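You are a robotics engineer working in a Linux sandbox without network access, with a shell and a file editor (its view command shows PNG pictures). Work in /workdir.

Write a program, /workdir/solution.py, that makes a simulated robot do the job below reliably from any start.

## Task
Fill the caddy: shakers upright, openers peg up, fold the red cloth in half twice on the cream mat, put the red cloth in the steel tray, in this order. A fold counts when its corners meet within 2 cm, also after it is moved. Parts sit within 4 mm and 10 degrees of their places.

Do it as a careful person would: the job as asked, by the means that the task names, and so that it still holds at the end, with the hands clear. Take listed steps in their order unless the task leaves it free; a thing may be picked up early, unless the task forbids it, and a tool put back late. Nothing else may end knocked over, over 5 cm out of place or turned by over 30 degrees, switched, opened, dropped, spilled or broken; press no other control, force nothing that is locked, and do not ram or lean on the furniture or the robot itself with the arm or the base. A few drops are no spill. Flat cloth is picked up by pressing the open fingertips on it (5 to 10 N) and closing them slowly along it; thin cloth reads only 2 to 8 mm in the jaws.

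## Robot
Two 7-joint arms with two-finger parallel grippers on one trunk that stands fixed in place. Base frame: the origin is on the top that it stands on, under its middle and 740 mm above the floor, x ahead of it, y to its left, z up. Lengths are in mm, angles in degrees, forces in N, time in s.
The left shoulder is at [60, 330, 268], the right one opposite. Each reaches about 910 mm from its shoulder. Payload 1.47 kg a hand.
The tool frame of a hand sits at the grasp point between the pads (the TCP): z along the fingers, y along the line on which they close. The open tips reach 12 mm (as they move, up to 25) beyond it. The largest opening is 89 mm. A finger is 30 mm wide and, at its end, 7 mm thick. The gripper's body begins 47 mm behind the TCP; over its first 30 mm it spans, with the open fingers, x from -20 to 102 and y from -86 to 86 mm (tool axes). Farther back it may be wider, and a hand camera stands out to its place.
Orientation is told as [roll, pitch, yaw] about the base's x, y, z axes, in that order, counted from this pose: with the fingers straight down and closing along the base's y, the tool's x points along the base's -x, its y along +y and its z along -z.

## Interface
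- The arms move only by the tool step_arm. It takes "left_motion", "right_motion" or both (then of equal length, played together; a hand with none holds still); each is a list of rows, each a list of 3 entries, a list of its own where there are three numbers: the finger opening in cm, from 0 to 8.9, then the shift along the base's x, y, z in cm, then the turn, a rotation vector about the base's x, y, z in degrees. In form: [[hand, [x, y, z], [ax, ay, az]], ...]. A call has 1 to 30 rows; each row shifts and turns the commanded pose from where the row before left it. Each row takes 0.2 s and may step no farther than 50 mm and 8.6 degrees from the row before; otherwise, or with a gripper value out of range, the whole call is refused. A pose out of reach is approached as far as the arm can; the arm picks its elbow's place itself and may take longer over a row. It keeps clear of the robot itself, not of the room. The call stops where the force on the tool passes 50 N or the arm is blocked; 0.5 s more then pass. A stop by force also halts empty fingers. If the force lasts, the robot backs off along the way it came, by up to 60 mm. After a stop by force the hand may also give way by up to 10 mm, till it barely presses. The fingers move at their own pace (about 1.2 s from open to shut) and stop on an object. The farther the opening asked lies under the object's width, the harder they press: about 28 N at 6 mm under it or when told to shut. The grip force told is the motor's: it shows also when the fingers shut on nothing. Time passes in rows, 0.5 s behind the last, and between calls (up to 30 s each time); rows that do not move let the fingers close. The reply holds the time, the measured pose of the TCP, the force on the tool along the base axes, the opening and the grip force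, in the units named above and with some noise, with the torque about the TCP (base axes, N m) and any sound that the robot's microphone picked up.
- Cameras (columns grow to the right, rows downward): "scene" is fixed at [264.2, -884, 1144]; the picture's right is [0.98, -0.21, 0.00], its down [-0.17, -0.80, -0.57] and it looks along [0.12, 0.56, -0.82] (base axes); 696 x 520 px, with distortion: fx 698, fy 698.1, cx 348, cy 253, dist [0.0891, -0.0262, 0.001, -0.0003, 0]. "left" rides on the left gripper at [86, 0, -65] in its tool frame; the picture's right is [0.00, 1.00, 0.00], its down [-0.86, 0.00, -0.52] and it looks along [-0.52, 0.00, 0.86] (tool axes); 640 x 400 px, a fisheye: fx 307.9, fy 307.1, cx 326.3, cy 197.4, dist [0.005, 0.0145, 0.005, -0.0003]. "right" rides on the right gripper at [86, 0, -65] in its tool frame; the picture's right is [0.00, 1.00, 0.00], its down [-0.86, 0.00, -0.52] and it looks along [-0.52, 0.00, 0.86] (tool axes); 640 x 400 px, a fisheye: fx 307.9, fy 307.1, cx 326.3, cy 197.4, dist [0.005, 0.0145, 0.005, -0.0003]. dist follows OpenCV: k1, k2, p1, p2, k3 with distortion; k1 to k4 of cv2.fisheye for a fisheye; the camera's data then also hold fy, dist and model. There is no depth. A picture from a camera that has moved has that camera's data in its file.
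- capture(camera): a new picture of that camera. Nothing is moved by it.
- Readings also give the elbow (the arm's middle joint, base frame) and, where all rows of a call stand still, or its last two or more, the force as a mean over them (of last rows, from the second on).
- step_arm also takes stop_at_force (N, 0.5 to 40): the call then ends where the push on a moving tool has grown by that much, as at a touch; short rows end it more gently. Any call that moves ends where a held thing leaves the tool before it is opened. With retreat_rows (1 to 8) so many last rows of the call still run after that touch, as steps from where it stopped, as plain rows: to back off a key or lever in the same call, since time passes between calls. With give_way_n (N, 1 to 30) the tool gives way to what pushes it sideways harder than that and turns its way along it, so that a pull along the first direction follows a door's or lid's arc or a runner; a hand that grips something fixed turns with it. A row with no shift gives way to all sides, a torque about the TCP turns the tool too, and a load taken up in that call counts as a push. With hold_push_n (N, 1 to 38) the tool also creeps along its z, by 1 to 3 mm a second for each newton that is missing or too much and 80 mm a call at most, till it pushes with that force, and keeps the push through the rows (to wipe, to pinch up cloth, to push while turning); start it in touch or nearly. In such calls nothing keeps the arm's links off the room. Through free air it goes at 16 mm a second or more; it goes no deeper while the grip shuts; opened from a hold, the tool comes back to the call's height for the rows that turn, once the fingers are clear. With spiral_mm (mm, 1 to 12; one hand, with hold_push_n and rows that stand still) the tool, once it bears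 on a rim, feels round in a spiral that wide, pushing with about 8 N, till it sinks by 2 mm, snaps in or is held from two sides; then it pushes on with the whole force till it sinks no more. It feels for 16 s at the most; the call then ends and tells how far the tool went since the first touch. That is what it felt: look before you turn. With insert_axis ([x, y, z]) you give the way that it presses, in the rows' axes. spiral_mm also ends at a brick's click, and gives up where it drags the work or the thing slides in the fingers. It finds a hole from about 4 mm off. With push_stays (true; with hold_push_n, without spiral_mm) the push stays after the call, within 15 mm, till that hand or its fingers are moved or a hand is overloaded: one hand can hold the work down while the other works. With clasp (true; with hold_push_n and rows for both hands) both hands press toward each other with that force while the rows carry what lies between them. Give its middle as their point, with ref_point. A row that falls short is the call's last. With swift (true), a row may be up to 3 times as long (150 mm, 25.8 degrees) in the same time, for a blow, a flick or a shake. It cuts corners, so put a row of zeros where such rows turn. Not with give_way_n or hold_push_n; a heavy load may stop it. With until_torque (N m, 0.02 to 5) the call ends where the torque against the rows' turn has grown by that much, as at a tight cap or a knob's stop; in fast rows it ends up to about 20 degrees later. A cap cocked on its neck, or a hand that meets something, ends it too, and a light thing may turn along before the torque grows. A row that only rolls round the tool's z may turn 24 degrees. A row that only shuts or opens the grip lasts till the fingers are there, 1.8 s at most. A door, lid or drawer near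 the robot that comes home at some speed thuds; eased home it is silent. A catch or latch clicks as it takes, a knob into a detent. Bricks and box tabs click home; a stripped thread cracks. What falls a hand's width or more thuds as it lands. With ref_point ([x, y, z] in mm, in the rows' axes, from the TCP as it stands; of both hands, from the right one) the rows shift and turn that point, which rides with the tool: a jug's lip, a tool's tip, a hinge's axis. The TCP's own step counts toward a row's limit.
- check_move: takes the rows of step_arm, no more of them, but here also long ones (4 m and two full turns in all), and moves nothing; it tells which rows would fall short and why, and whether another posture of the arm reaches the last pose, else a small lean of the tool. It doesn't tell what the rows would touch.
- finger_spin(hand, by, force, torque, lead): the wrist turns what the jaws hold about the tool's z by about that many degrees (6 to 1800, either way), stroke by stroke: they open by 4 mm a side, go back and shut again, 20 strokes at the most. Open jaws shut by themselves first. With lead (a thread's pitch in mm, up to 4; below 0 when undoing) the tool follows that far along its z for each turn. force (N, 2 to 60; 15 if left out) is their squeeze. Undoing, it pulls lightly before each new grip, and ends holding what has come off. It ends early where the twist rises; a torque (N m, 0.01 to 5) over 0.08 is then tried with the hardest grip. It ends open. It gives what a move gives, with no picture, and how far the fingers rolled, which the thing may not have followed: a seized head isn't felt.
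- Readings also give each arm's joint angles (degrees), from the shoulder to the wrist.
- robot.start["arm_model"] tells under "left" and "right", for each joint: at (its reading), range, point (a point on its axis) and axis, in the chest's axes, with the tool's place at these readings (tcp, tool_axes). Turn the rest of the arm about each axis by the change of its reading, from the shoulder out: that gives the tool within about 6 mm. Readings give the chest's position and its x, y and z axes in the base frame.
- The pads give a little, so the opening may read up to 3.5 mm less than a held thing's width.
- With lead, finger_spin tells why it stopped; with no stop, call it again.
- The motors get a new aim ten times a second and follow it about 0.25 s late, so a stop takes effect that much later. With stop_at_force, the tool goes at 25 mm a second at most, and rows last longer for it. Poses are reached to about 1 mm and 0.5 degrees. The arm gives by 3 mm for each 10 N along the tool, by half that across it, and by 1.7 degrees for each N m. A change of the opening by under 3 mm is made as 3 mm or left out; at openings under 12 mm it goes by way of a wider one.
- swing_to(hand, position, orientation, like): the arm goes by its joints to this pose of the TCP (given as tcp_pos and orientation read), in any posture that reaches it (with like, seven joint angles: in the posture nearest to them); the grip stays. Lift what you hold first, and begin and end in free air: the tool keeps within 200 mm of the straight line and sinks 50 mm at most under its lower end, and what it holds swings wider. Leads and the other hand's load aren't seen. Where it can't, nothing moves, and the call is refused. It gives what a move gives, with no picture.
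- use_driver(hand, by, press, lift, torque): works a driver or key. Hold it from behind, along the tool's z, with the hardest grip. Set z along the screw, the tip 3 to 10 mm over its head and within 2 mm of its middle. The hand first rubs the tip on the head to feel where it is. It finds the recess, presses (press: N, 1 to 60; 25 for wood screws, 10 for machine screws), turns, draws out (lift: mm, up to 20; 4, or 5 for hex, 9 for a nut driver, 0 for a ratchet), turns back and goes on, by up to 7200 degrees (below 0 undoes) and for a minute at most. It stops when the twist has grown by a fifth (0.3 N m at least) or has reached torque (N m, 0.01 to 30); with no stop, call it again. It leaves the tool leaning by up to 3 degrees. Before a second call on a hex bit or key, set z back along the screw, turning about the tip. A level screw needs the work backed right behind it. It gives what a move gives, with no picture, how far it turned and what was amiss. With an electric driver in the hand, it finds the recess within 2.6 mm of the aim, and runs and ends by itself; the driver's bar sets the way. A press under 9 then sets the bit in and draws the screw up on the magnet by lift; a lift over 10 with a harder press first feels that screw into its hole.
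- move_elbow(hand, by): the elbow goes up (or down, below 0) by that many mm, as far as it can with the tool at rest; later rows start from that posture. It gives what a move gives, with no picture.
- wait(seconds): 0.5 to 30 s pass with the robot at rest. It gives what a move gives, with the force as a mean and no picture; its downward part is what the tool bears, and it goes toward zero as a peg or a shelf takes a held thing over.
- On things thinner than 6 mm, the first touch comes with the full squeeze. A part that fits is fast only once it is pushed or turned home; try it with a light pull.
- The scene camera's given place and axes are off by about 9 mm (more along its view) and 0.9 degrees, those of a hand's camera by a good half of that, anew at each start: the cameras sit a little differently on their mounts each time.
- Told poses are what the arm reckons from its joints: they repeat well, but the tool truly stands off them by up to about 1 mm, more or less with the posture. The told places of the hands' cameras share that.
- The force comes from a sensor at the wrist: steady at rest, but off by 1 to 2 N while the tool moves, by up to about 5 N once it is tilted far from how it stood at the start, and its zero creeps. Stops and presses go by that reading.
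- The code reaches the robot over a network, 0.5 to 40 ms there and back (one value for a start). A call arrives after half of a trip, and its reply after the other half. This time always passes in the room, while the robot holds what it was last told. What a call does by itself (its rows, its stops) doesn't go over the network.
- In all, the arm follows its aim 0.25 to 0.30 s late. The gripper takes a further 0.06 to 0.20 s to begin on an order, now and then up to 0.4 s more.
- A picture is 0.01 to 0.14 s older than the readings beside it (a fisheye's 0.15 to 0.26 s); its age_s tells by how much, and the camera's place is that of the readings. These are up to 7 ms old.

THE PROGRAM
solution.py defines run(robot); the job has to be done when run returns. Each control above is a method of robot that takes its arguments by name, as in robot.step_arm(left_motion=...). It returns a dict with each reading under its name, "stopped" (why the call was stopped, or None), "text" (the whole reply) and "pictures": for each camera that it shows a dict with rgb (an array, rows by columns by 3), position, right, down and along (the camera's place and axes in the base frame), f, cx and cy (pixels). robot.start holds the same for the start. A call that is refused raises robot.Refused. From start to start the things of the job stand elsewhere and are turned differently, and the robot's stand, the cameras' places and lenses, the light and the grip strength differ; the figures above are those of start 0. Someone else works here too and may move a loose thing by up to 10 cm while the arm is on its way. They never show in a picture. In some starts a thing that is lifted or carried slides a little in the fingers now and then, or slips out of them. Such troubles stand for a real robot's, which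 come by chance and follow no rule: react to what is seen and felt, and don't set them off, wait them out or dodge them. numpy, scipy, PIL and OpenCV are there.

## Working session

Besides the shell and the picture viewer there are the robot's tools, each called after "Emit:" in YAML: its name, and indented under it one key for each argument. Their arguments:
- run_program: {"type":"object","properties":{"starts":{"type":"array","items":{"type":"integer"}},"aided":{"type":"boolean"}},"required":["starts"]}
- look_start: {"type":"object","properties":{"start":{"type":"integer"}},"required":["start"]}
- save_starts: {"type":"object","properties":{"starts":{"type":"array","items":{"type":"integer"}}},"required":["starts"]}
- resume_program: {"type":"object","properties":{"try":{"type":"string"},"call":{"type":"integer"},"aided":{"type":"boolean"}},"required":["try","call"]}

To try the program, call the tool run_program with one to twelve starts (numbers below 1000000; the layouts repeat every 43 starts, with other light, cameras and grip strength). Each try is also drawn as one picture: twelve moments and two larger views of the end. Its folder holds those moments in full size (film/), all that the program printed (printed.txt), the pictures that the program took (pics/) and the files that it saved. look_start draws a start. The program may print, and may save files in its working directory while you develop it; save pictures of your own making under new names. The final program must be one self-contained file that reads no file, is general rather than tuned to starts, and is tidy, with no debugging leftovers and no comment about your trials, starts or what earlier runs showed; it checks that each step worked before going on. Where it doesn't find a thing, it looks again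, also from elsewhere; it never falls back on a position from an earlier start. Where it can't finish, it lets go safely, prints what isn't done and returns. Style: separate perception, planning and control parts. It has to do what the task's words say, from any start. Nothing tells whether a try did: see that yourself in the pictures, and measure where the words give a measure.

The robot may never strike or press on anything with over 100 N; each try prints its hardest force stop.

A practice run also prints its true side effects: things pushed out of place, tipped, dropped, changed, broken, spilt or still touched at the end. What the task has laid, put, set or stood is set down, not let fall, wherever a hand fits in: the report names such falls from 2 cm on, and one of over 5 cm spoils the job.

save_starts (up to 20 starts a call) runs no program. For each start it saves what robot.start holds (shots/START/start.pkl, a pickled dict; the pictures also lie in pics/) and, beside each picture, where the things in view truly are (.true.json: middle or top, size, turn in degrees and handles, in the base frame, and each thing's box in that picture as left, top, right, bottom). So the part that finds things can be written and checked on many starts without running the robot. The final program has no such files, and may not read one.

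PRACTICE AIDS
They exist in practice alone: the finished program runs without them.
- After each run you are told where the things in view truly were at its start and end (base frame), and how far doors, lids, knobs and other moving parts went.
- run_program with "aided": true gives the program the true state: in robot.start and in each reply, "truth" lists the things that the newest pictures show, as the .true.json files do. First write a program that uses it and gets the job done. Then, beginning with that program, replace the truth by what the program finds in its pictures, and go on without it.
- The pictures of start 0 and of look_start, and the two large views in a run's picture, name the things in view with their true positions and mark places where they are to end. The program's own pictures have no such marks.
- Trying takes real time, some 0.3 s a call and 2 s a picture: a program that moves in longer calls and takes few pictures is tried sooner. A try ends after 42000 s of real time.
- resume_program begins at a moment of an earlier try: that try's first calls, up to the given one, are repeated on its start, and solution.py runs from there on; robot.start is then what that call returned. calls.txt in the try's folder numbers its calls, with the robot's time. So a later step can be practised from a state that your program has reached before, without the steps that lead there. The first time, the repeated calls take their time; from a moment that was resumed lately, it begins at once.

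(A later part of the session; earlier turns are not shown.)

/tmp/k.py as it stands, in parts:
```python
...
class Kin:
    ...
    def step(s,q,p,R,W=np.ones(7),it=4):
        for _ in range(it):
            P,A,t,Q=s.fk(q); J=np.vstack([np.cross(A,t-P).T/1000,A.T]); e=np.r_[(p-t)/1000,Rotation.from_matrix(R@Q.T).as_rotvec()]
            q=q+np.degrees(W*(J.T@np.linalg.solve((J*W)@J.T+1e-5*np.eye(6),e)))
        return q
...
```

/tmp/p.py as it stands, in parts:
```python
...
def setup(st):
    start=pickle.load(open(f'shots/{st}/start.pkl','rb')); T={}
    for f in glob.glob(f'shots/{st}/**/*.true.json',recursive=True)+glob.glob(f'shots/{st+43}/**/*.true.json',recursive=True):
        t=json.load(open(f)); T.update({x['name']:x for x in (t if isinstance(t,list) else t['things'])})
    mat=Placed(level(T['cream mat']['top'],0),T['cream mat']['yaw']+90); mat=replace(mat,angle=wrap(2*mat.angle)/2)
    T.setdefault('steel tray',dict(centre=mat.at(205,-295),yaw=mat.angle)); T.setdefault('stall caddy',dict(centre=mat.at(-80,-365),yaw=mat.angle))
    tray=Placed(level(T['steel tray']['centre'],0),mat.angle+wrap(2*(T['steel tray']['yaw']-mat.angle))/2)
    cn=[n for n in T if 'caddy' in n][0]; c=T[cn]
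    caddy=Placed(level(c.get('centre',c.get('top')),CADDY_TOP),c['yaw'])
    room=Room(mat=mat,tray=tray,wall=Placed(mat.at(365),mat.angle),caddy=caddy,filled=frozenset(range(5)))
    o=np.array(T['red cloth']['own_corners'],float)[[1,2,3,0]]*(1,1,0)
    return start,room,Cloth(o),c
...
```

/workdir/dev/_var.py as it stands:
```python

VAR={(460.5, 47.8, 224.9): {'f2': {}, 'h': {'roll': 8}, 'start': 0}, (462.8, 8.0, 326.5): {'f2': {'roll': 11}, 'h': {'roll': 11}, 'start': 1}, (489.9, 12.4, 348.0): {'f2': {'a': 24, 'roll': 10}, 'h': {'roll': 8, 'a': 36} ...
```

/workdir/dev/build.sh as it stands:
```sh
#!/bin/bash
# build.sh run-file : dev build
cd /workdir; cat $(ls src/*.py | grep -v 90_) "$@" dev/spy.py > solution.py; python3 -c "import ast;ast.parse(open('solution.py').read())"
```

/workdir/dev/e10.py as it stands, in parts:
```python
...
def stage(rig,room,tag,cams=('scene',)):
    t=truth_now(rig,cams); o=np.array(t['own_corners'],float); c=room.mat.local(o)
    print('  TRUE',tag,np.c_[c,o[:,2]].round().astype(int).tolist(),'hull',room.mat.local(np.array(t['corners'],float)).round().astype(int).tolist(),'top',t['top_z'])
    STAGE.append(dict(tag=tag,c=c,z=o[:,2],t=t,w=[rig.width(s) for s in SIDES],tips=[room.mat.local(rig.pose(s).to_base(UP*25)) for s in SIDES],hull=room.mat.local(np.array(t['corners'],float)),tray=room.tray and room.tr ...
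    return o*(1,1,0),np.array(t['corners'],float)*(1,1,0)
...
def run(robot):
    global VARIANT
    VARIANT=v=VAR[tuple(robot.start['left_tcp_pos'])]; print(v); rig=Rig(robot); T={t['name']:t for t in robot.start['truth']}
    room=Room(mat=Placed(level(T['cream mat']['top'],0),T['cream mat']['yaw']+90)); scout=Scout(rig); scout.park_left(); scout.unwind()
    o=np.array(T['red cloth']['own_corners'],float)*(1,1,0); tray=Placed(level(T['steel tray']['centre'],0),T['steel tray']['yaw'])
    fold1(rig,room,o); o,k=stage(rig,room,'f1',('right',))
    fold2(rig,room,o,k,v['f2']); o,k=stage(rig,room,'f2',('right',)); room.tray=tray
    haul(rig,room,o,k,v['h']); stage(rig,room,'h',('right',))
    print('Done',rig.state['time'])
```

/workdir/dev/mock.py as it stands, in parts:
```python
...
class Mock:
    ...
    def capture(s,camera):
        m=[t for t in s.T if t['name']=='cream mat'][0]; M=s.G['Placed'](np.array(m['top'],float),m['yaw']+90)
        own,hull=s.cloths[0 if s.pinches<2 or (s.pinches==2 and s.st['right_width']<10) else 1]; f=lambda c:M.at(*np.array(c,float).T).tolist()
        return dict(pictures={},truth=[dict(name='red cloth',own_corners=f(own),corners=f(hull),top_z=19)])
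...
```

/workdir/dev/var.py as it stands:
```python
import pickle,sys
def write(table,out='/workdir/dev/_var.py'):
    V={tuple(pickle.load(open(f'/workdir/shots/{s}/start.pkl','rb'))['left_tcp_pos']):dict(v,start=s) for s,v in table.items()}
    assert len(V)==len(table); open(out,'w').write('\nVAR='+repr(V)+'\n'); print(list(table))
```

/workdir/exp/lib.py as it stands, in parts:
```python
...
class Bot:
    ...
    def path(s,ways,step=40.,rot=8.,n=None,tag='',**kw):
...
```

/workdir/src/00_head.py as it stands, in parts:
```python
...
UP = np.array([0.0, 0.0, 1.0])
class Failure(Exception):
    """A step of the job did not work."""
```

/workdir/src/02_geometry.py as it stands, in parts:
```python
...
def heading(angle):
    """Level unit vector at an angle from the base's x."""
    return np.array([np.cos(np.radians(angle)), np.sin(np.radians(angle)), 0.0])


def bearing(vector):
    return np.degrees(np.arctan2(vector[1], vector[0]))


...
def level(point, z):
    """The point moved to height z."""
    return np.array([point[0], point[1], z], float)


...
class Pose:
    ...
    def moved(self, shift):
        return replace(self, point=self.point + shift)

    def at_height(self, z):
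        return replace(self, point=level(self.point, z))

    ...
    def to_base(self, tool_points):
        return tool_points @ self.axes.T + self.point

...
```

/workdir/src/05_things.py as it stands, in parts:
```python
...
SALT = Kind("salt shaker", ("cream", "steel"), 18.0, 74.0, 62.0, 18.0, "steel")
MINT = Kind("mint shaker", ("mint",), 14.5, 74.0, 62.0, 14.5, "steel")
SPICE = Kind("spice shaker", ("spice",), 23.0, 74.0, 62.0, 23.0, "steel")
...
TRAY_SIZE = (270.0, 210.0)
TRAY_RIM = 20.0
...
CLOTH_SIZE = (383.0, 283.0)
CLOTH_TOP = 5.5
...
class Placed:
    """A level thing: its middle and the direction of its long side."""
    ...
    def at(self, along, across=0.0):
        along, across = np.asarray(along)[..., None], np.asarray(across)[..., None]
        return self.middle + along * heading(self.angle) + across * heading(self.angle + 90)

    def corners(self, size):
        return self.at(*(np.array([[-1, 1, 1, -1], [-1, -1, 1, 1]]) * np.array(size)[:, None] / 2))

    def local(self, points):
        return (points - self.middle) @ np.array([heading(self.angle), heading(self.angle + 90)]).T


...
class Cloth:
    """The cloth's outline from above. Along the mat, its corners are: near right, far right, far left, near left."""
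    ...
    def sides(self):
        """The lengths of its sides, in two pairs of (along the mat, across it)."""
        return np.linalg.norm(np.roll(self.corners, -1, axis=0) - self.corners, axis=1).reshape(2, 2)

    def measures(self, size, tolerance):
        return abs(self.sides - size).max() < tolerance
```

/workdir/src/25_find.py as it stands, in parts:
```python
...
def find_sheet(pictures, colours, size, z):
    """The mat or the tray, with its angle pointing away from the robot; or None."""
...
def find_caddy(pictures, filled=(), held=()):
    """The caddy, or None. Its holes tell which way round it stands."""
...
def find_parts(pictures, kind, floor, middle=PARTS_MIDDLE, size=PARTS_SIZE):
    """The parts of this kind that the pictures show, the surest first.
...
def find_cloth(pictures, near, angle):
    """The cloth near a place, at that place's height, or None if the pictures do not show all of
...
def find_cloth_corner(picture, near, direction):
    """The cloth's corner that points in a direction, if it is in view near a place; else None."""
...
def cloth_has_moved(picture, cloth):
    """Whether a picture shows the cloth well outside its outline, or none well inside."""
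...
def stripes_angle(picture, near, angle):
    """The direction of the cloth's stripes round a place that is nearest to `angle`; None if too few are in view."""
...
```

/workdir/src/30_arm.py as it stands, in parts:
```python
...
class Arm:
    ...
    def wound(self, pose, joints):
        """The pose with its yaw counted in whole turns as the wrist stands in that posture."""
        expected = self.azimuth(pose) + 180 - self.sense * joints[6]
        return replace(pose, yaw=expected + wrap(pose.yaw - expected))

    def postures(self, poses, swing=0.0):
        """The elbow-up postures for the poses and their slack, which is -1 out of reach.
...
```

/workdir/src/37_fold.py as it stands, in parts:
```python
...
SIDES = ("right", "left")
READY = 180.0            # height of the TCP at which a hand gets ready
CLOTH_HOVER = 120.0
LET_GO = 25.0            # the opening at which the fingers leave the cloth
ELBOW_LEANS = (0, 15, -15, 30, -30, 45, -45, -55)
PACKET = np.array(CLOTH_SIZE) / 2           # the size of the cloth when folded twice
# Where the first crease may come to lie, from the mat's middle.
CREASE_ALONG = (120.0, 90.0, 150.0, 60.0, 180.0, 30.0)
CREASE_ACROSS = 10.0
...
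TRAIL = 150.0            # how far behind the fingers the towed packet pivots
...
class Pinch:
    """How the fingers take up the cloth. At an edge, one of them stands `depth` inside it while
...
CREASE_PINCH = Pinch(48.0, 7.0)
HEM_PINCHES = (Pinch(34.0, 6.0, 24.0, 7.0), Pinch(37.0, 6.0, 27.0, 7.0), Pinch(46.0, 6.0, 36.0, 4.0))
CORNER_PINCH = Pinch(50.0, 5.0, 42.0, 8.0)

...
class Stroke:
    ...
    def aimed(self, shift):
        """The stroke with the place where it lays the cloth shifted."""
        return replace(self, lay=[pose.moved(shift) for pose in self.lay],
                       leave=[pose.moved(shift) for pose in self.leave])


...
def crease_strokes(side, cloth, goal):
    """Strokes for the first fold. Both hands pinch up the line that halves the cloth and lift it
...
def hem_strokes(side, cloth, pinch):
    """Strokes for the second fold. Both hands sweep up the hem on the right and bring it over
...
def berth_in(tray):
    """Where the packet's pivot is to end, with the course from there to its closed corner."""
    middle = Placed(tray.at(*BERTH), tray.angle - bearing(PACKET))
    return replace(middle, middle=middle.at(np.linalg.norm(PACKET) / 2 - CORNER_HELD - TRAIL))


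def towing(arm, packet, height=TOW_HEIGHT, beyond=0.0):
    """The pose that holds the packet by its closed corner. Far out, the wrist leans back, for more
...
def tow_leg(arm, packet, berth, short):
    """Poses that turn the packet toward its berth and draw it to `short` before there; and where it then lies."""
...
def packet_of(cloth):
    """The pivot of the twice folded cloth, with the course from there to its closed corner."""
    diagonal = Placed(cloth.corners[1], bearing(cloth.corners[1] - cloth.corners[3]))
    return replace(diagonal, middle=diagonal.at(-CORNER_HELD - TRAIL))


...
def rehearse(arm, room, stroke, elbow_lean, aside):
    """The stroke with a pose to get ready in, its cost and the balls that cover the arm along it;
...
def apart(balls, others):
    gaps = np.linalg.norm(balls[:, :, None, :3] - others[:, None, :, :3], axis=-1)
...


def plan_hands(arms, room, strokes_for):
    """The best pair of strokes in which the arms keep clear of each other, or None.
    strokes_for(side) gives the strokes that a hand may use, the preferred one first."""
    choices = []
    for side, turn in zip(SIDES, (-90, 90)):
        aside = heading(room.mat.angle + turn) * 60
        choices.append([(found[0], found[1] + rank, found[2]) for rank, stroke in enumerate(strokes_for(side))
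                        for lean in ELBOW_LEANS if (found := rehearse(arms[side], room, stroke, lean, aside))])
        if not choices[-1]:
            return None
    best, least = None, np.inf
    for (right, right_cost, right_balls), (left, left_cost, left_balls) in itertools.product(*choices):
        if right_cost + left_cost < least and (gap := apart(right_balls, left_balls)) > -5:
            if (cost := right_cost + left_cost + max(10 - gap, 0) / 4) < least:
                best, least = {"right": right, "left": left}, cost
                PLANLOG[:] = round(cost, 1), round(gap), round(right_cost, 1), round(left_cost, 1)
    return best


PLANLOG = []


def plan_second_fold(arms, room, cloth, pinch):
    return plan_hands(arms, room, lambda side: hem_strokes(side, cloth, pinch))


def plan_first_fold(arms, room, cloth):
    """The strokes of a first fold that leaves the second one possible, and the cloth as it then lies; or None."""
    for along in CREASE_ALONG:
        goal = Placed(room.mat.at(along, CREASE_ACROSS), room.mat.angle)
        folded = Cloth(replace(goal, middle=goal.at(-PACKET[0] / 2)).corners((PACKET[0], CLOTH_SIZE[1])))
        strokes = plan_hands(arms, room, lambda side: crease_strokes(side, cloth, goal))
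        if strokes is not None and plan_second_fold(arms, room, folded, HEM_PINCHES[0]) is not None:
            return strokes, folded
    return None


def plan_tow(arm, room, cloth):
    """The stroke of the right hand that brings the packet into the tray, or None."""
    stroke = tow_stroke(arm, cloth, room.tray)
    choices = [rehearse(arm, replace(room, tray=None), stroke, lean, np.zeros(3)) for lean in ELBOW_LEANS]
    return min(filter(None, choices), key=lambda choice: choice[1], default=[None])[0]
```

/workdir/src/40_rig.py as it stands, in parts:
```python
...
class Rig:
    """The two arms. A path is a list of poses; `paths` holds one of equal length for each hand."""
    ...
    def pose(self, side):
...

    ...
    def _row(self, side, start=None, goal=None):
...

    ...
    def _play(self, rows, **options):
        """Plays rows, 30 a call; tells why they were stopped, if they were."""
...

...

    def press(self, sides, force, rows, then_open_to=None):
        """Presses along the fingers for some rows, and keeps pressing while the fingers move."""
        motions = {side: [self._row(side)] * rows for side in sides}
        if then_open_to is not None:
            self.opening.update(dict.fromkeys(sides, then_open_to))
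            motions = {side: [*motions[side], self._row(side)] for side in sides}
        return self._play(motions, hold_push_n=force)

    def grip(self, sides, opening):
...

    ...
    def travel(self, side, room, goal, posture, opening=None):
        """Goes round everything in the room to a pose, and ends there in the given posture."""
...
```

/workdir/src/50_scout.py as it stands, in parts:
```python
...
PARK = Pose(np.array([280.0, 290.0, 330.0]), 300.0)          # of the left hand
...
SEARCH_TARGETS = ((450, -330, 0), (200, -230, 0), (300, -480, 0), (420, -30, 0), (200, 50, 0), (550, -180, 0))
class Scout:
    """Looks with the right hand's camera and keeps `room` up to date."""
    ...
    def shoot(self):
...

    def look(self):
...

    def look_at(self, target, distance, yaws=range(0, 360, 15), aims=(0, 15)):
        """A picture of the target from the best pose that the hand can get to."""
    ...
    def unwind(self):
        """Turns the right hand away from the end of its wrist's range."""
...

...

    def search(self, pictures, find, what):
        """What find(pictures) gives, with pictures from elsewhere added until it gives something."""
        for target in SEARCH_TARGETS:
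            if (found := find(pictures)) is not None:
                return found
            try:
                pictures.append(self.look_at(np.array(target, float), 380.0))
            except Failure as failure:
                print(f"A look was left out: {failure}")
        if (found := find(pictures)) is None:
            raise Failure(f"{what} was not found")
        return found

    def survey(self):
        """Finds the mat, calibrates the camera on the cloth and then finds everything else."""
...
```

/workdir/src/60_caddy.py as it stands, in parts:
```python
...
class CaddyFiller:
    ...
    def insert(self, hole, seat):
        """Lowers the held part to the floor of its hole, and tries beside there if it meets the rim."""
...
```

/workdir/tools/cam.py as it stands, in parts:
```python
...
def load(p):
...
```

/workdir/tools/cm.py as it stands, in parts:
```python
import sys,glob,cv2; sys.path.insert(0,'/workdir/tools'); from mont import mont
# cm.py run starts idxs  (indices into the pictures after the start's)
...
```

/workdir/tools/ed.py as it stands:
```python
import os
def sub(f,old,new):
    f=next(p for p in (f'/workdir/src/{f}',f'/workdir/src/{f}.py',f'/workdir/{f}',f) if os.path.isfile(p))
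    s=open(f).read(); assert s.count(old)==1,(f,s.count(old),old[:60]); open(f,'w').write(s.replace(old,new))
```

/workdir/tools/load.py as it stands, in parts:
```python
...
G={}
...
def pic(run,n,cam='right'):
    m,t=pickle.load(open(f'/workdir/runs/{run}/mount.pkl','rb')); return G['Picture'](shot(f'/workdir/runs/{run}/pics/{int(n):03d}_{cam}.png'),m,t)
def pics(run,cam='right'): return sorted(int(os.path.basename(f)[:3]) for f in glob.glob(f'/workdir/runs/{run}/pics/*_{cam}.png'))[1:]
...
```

```bash
cd /workdir; python3 - <<'E'
import sys; sys.path.insert(0,'/workdir/tools')
from ed import sub
s=open('/workdir/src/37_fold.py').read(); i=s.index('def plan_hands('); j=s.index('def plan_tow(')
s=s[:i]+'''def plan_hands(arms, room, strokes_for):
    """The best pair of strokes in which the arms keep clear of each other, and its cost; None if
    there is none. strokes_for(side) gives the strokes that a hand may use, the preferred one first."""
    choices = []
    for side, turn in zip(SIDES, (-90, 90)):
        aside = heading(room.mat.angle + turn) * 60
        choices.append([(found[0], found[1] + rank, found[2]) for rank, stroke in enumerate(strokes_for(side))
                        for lean in ELBOW_LEANS if (found := rehearse(arms[side], room, stroke, lean, aside))])
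        if not choices[-1]:
            return None, np.inf
    best, least = None, np.inf
    for (right, right_cost, right_balls), (left, left_cost, left_balls) in itertools.product(*choices):
        if right_cost + left_cost < least and (gap := apart(right_balls, left_balls)) > -5:
            if (cost := right_cost + left_cost + max(10 - gap, 0) / 4) < least:
                best, least = {"right": right, "left": left}, cost
    return best, least


def plan_second_fold(arms, room, cloth, pinch):
    return plan_hands(arms, room, lambda side: hem_strokes(side, cloth, pinch))


def plan_first_fold(arms, room, cloth):
    """The strokes of a first fold that leaves room for the second, or None; and the middle of the folded cloth."""
    best, least = (None, None), np.inf
    for along in CREASE_ALONG:
        goal = Placed(room.mat.at(along, CREASE_ACROSS), room.mat.angle)
        folded = Cloth(replace(goal, middle=goal.at(-PACKET[0] / 2)).corners((PACKET[0], CLOTH_SIZE[1])))
        strokes, cost = plan_hands(arms, room, lambda side: crease_strokes(side, cloth, goal))
        if cost < least and (cost := cost + plan_second_fold(arms, room, folded, HEM_PINCHES[0])[1]) < least:
            best, least = (strokes, folded.middle), cost
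        if least < 4.5:
            break
    return best


'''+s[j:]
s=s.replace("CREASE_ALONG = (120.0, 90.0, 150.0, 60.0, 180.0, 30.0)","CREASE_ALONG = (120.0, 90.0, 150.0, 180.0, 60.0)")
open('/workdir/src/37_fold.py','w').write(s)

sub('40_rig','''    def press(self, sides, force, rows, then_open_to=None):
        """Presses along the fingers for some rows, and keeps pressing while the fingers move."""
        motions = {side: [self._row(side)] * rows for side in sides}
        if then_open_to is not None:
            self.opening.update(dict.fromkeys(sides, then_open_to))
            motions = {side: [*motions[side], self._row(side)] for side in sides}
        return self._play(motions, hold_push_n=force)
''','''    def nudge(self, shifts, count):
        """Shifts the hands from where they were last told to be, in so many rows."""
        rows = {side: [[self.opening[side] / 10, (shift / count / 10).tolist(), [0.0] * 3]] * count
                for side, shift in shifts.items()}
        if stopped := self._play(rows):
            raise Failure(f"a move was stopped: {stopped}")

    def pinch(self, sweeps, force):
        """Presses the open fingertips down and shuts them slowly. A hand with a sweep's direction
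        goes along it, so that the finger on that side stands still."""
        rows = {}
        for side, sweep in sweeps.items():
            opening = self.opening[side]
            openings = [opening] * 5 + [*np.linspace(opening, 13, 1 + int(np.ceil((opening - 13) / 4)))[1:], 0.0, 0.0]
            shifts = [*(-np.diff(openings[:-2], prepend=opening) / 2), 2.0, 2.0]
            # A row without any shift would last until the fingers are there.
            rows[side] = [[width / 10, ((sweep * shift + UP * 0.01 * (shift > 0)) / 10).tolist(), [0.0] * 3]
                          for width, shift in zip(openings, shifts)]
            self.opening[side] = 0.0
        if stopped := self._play(rows, hold_push_n=force):
            raise Failure(f"a pinch was stopped: {stopped}")
        self.nudge(dict.fromkeys(sweeps, UP * 0.3), 2)
''')
sub('50_scout','''    def search(self, pictures, find, what):
        """What find(pictures) gives, with pictures from elsewhere added until it gives something."""
        for target in SEARCH_TARGETS:''','''    def search(self, pictures, find, what, first_targets=()):
        """What find(pictures) gives, with pictures from elsewhere added until it gives something."""
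        for target in (*first_targets, *SEARCH_TARGETS):''')
E
cat > src/70_cloth.py <<'E'


# ---------------------------------------------------------------- control: the cloth

@dataclass(frozen=True)
class Shape:
    """How the cloth lies after so many folds, and how it is best looked at."""
    size: tuple
    height: float
    distance: float
    turn: float          # of the hand, from the mat's long side


SHAPES = (Shape(CLOTH_SIZE, CLOTH_TOP, 500.0, 90.0), Shape((PACKET[0], CLOTH_SIZE[1]), 8.0, 350.0, 0.0),
          Shape(tuple(PACKET), 11.0, 300.0, 90.0))


class ClothFolder:
    """Folds the cloth twice with both hands and draws it into the tray with the right one."""

    def __init__(self, rig, scout):
        self.rig, self.scout, self.room = rig, scout, scout.room
        self.cloth = None
        self.near = scout.room.mat.middle      # where the cloth is expected

    def measure(self, folds):
        """Looks at the cloth, which is expected to be folded so many times."""
        shape, angle = SHAPES[folds], self.room.mat.angle
        near = level(self.near, shape.height)
        pictures = [self.scout.look_at(near, shape.distance, angle + shape.turn + np.array([0, 180, -15, 15, 165, 195]), (12,))]
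        round_about = Placed(near, angle).corners(np.array(shape.size) * 0.7)
        self.cloth = self.scout.search(pictures, lambda seen: find_cloth(seen, near, angle), "the cloth", round_about)
        self.near = self.cloth.middle
        print("  cloth", len(pictures), self.room.mat.local(self.cloth.corners).round(1).tolist(), self.cloth.sides.round(1).tolist())
        return pictures

    def repeat(self, step, folds, done, what):
        """Tries a step on the cloth, which has so many folds, until done() tells that it worked."""
        for attempt in range(4):
            try:
                step(attempt)
            except Failure as failure:
                print(f"! Trying again, because {failure}.")
                self.let_go()
            self.park_left()
            self.measure(min(folds + 1, 2))
            if done():
                return
            if not self.cloth.measures(SHAPES[folds].size, 35):
                raise Failure(f"{what}: it lies askew")
        raise Failure(what)

    def fold_twice(self):
        self.measure(0)
        self.repeat(self.first_fold, 0, lambda: self.cloth.measures(SHAPES[1].size, 20), "the cloth did not fold in half")
        self.repeat(self.second_fold, 1, lambda: self.cloth.measures(SHAPES[2].size, 20), "the cloth did not fold again")

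    def put_in_tray(self):
        self.repeat(self.tow, 2, self.in_tray, "the cloth did not get into the tray")

    def in_tray(self):
        return (abs(self.room.tray.local(self.cloth.corners)) < np.array(TRAY_SIZE) / 2 + 5).all()

    def move(self, strokes, path_of, step, still=0):
        self.rig.move({side: path_of(stroke) for side, stroke in strokes.items()}, step=step, still=still)

    def take(self, strokes, pinch):
        """Brings the hands to the cloth, pinches it and lifts it a little."""
        rig = self.rig
        if strokes is None:
            raise Failure("the hands cannot get at the cloth")
        for side, stroke in strokes.items():
            rig.travel(side, self.room, stroke.ready, stroke.joints, pinch.opening)
        self.move(strokes, lambda stroke: [stroke.start.at_height(CLOTH_HOVER), stroke.start.moved(UP * 30)], 45.0, still=1)
        if cloth_has_moved(self.scout.look(), self.cloth):
            raise Failure("the cloth has moved")
        self.move(strokes, lambda stroke: [stroke.start], 15.0)
        self.note("pre")
        rig.pinch({side: stroke.sweep for side, stroke in strokes.items()}, pinch.force)
        rig.nudge({side: stroke.lift for side, stroke in strokes.items()}, 3)
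        self.note("lift")
        if min(rig.width(side) for side in strokes) < 1.0:
            raise Failure("the fingers did not catch the cloth")

    def lay(self, strokes):
        """Lays the cloth down, lets it go and draws the hands back."""
        self.move(strokes, lambda stroke: stroke.lay, 15.0)
        self.note("laid")
        self.rig.grip(strokes, LET_GO)
        self.move(strokes, lambda stroke: stroke.leave[:1], 14.0)
        self.move(strokes, lambda stroke: stroke.leave[1:], 35.0)
        self.rig.move({"right": [self.rig.pose("right").at_height(READY)]})
        if "left" in strokes:
            self.rig.move({"right": [strokes["right"].ready]})

    def let_go(self):
        """Lowers what the hands may hold, opens them and lifts them clear."""
        rig = self.rig
        if holding := [side for side in SIDES if rig.opening[side] == 0]:
            rig.move({side: [rig.pose(side).at_height(45.0)] for side in holding}, step=15.0)
            rig.grip(holding, LET_GO)
        if low := [side for side in SIDES if rig.pose(side).point[2] < READY - 5]:
            rig.nudge({side: UP * (READY - rig.pose(side).point[2]) for side in low}, 6)

    def park_left(self):
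        arm = self.rig.arms["left"]
        if np.linalg.norm(self.rig.pose("left").point - PARK.point) > 20:
            (posture,), _ = arm.postures([PARK])
            self.rig.travel("left", self.room, arm.wound(PARK, posture), posture)

    def first_fold(self, _attempt):
        strokes, middle = plan_first_fold(self.rig.arms, self.room, self.cloth)
        self.take(strokes, CREASE_PINCH)
        self.near = middle
        self.move(strokes, lambda stroke: stroke.carry, 28.0)
        self.lay(strokes)

    def second_fold(self, attempt):
        pinch = HEM_PINCHES[attempt % len(HEM_PINCHES)]
        strokes, _ = plan_second_fold(self.rig.arms, self.room, self.cloth, pinch)
        self.take(strokes, pinch)
        self.move(strokes, lambda stroke: stroke.carry, 28.0, still=1)
        goal = self.cloth.corners[3]
        seen = find_cloth_corner(self.scout.look(), goal, self.room.mat.angle + 135)
        self.note("top", seen=seen)
        self.near = (self.cloth.middle + self.cloth.corners[2:].mean(axis=0)) / 2
        self.lay({side: stroke.aimed(0.0 if seen is None else seen - goal) for side, stroke in strokes.items()})

    def find_tray(self):
        room = self.room
        pictures = [self.scout.look_at(level(room.tray.middle, 0), 380.0)]
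        room.tray = self.scout.search(pictures, lambda seen: find_sheet(seen, ["steel"], TRAY_SIZE, TRAY_RIM - 2), "the tray")

    def tow(self, _attempt):
        """Draws the packet into the tray, and on the way steers by how its stripes lie."""
        rig, arm = self.rig, self.rig.arms["right"]
        stroke = plan_tow(arm, self.room, self.cloth)
        self.take(stroke and {"right": stroke}, CORNER_PINCH)
        packet, berth = packet_of(self.cloth), berth_in(self.room.tray)
        for short in TOW_STOPS:
            way, packet = tow_leg(arm, packet, berth, short)
            rig.move({"right": way}, step=35.0, still=1)
            self.near = packet.at(TRAIL / 2)
            stripes = stripes_angle(self.scout.look(), level(self.near, 15.0), packet.angle + bearing(PACKET))
            self.note("tow", packet=packet, stripes=stripes)
            if stripes is not None:
                held = Placed(packet.at(TRAIL), stripes - bearing(PACKET))
                packet = replace(held, middle=held.at(-TRAIL))
        rig.move({"right": [towing(arm, packet), towing(arm, berth)]}, step=20.0)
        self.lay({"right": stroke})

    def note(self, tag, **values):
        pass


TOW_STOPS = (150.0, 60.0, 0.0)
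E
cat > dev/r3.py <<'E'


class DevFolder(ClothFolder):
    S=[]
    def truth(self):
        t=[t for t in SPY.truth if t['name']=='red cloth']
        return t[0] if t else None
    def record(self,tag,**values):
        room,rig=self.room,self.rig; t=self.truth(); e=dict(tag=tag,n=SPY.n,w=[rig.width(s) for s in SIDES],tips=[room.mat.local(rig.pose(s).to_base(UP*25)) for s in SIDES],poses=[vars(rig.pose(s)) for s in SIDES],time=rig.state['time'],
            mat=vars(room.mat),tray=vars(room.tray),seen_cloth=self.cloth and self.cloth.corners,**{k:(vars(v) if isinstance(v,Placed) else v) for k,v in values.items()})
        if t:
            o=np.array(t['own_corners'],float); e.update(c=room.mat.local(o),z=o[:,2],t=t,hull=room.mat.local(np.array(t['corners'],float)))
            print('  TRUE',tag,np.c_[e['c'],e['z']].round().astype(int).tolist(),'top',t['top_z'])
        self.S.append(e); pickle.dump(dict(v=VARIANT,S=self.S),open('stages.pkl','wb'))
    def measure(self,folds):
        r=super().measure(folds); self.record(f'm{folds}'); return r
    def note(self,tag,**values):
        if tag in('lift','laid'): self.scout.shoot()
        if tag=='lift' and len([e for e in self.S if e['tag']=='m1'])>0 and self.rig.opening['left']==0: self.rig.robot.capture(camera='left'); self.scout.shoot()
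        self.record(tag,**values)
def run(robot):
    global VARIANT
    VARIANT=v=VAR.get(tuple(robot.start['left_tcp_pos']),{}); print(v)
    for k,x in v.items():
        if k=='hem': globals()['HEM_PINCHES']=(Pinch(x[0]+x[3],x[2],x[0],x[1]),*HEM_PINCHES[1:])
        elif k=='corner': globals()['CORNER_PINCH']=Pinch(x[0]+8,x[2],x[0],x[1])
        elif k!='start': assert k in globals(); globals()[k]=x
    rig = Rig(robot); scout = Scout(rig)
    def parts(pictures):
        scout.room.caddy=find_caddy(pictures); scout.room.loose=tuple(p for kind in (SALT,MINT,SPICE) for p in find_parts(pictures,kind,scout.room.floor)[:1])
    scout.find_parts=parts
    scout.survey()
    pickle.dump((scout.mount, scout.table), open('mount.pkl','wb'))
    f=DevFolder(rig,scout); f.fold_twice(); f.put_in_tray()
    print('Done', rig.state['time'])
E
cat > /tmp/mk.py <<'E'
# kinematic mock of the control with perception stubbed
import sys,os,pickle; sys.path.insert(0,'/workdir/dev'); sys.path.insert(0,'/tmp'); sys.path.insert(0,'/workdir/tools'); os.chdir('/workdir')
import p, load, mock, numpy as np, time
G=load.G
for st in map(int,sys.argv[1:]):
    start,room,cloth,c=p.setup(st); t=time.time()
    m=mock.Mock(st,G,mock.CL); rig=G['Rig'](m); scout=G['Scout'](rig); scout.room=room; scout.look=lambda:None; scout.park_left(); scout.unwind()
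    G['cloth_has_moved']=lambda *a:False; G['find_cloth_corner']=lambda *a:None; G['stripes_angle']=lambda pic,near,angle:angle-8
    f=G['ClothFolder'](rig,scout); n=[0]
    def fc(seen,near,angle):
        n[0]+=1
        return cloth if n[0]==1 else G['Cloth'](G['Placed'](near if n[0]<4 else room.tray.middle,angle).corners(G['SHAPES'][min(n[0]-1,2)].size))
    G['find_cloth']=fc; G['print']=lambda *a: print(*a) if a[0].startswith('!') else None
    f.fold_twice(); f.put_in_tray(); print(st,'ok',round(m.st['time']),round(time.time()-t))
E
python3 /tmp/mk.py 0 2 5 22 4 9 13
```

```text
0 ok 104 11
2 ok 107 9
5 ok 106 12
22 ok 107 15
4 ok 113 10
9 ok 112 21
13 ok 103 23
```

```bash
cd /workdir; python3 - <<'E'
import sys; sys.path.insert(0,'dev')
from var import write
write({0:dict(hem=(24,7,6,10)),1:dict(hem=(27,7,6,10)),2:dict(hem=(24,5,6,10)),5:dict(hem=(27,5,6,10)),14:dict(hem=(24,9,6,10)),22:dict(hem=(30,7,6,10)),
4:dict(hem=(24,7,6,10)),7:dict(hem=(27,7,6,10)),9:dict(hem=(24,7,10,10)),12:dict(hem=(27,7,10,10)),13:dict(hem=(27,9,6,10)),23:dict(hem=(30,5,6,10))})
E
dev/build.sh dev/r3.py dev/_var.py
```

```text
[0, 1, 2, 5, 14, 22, 4, 7, 9, 12, 13, 23]
```

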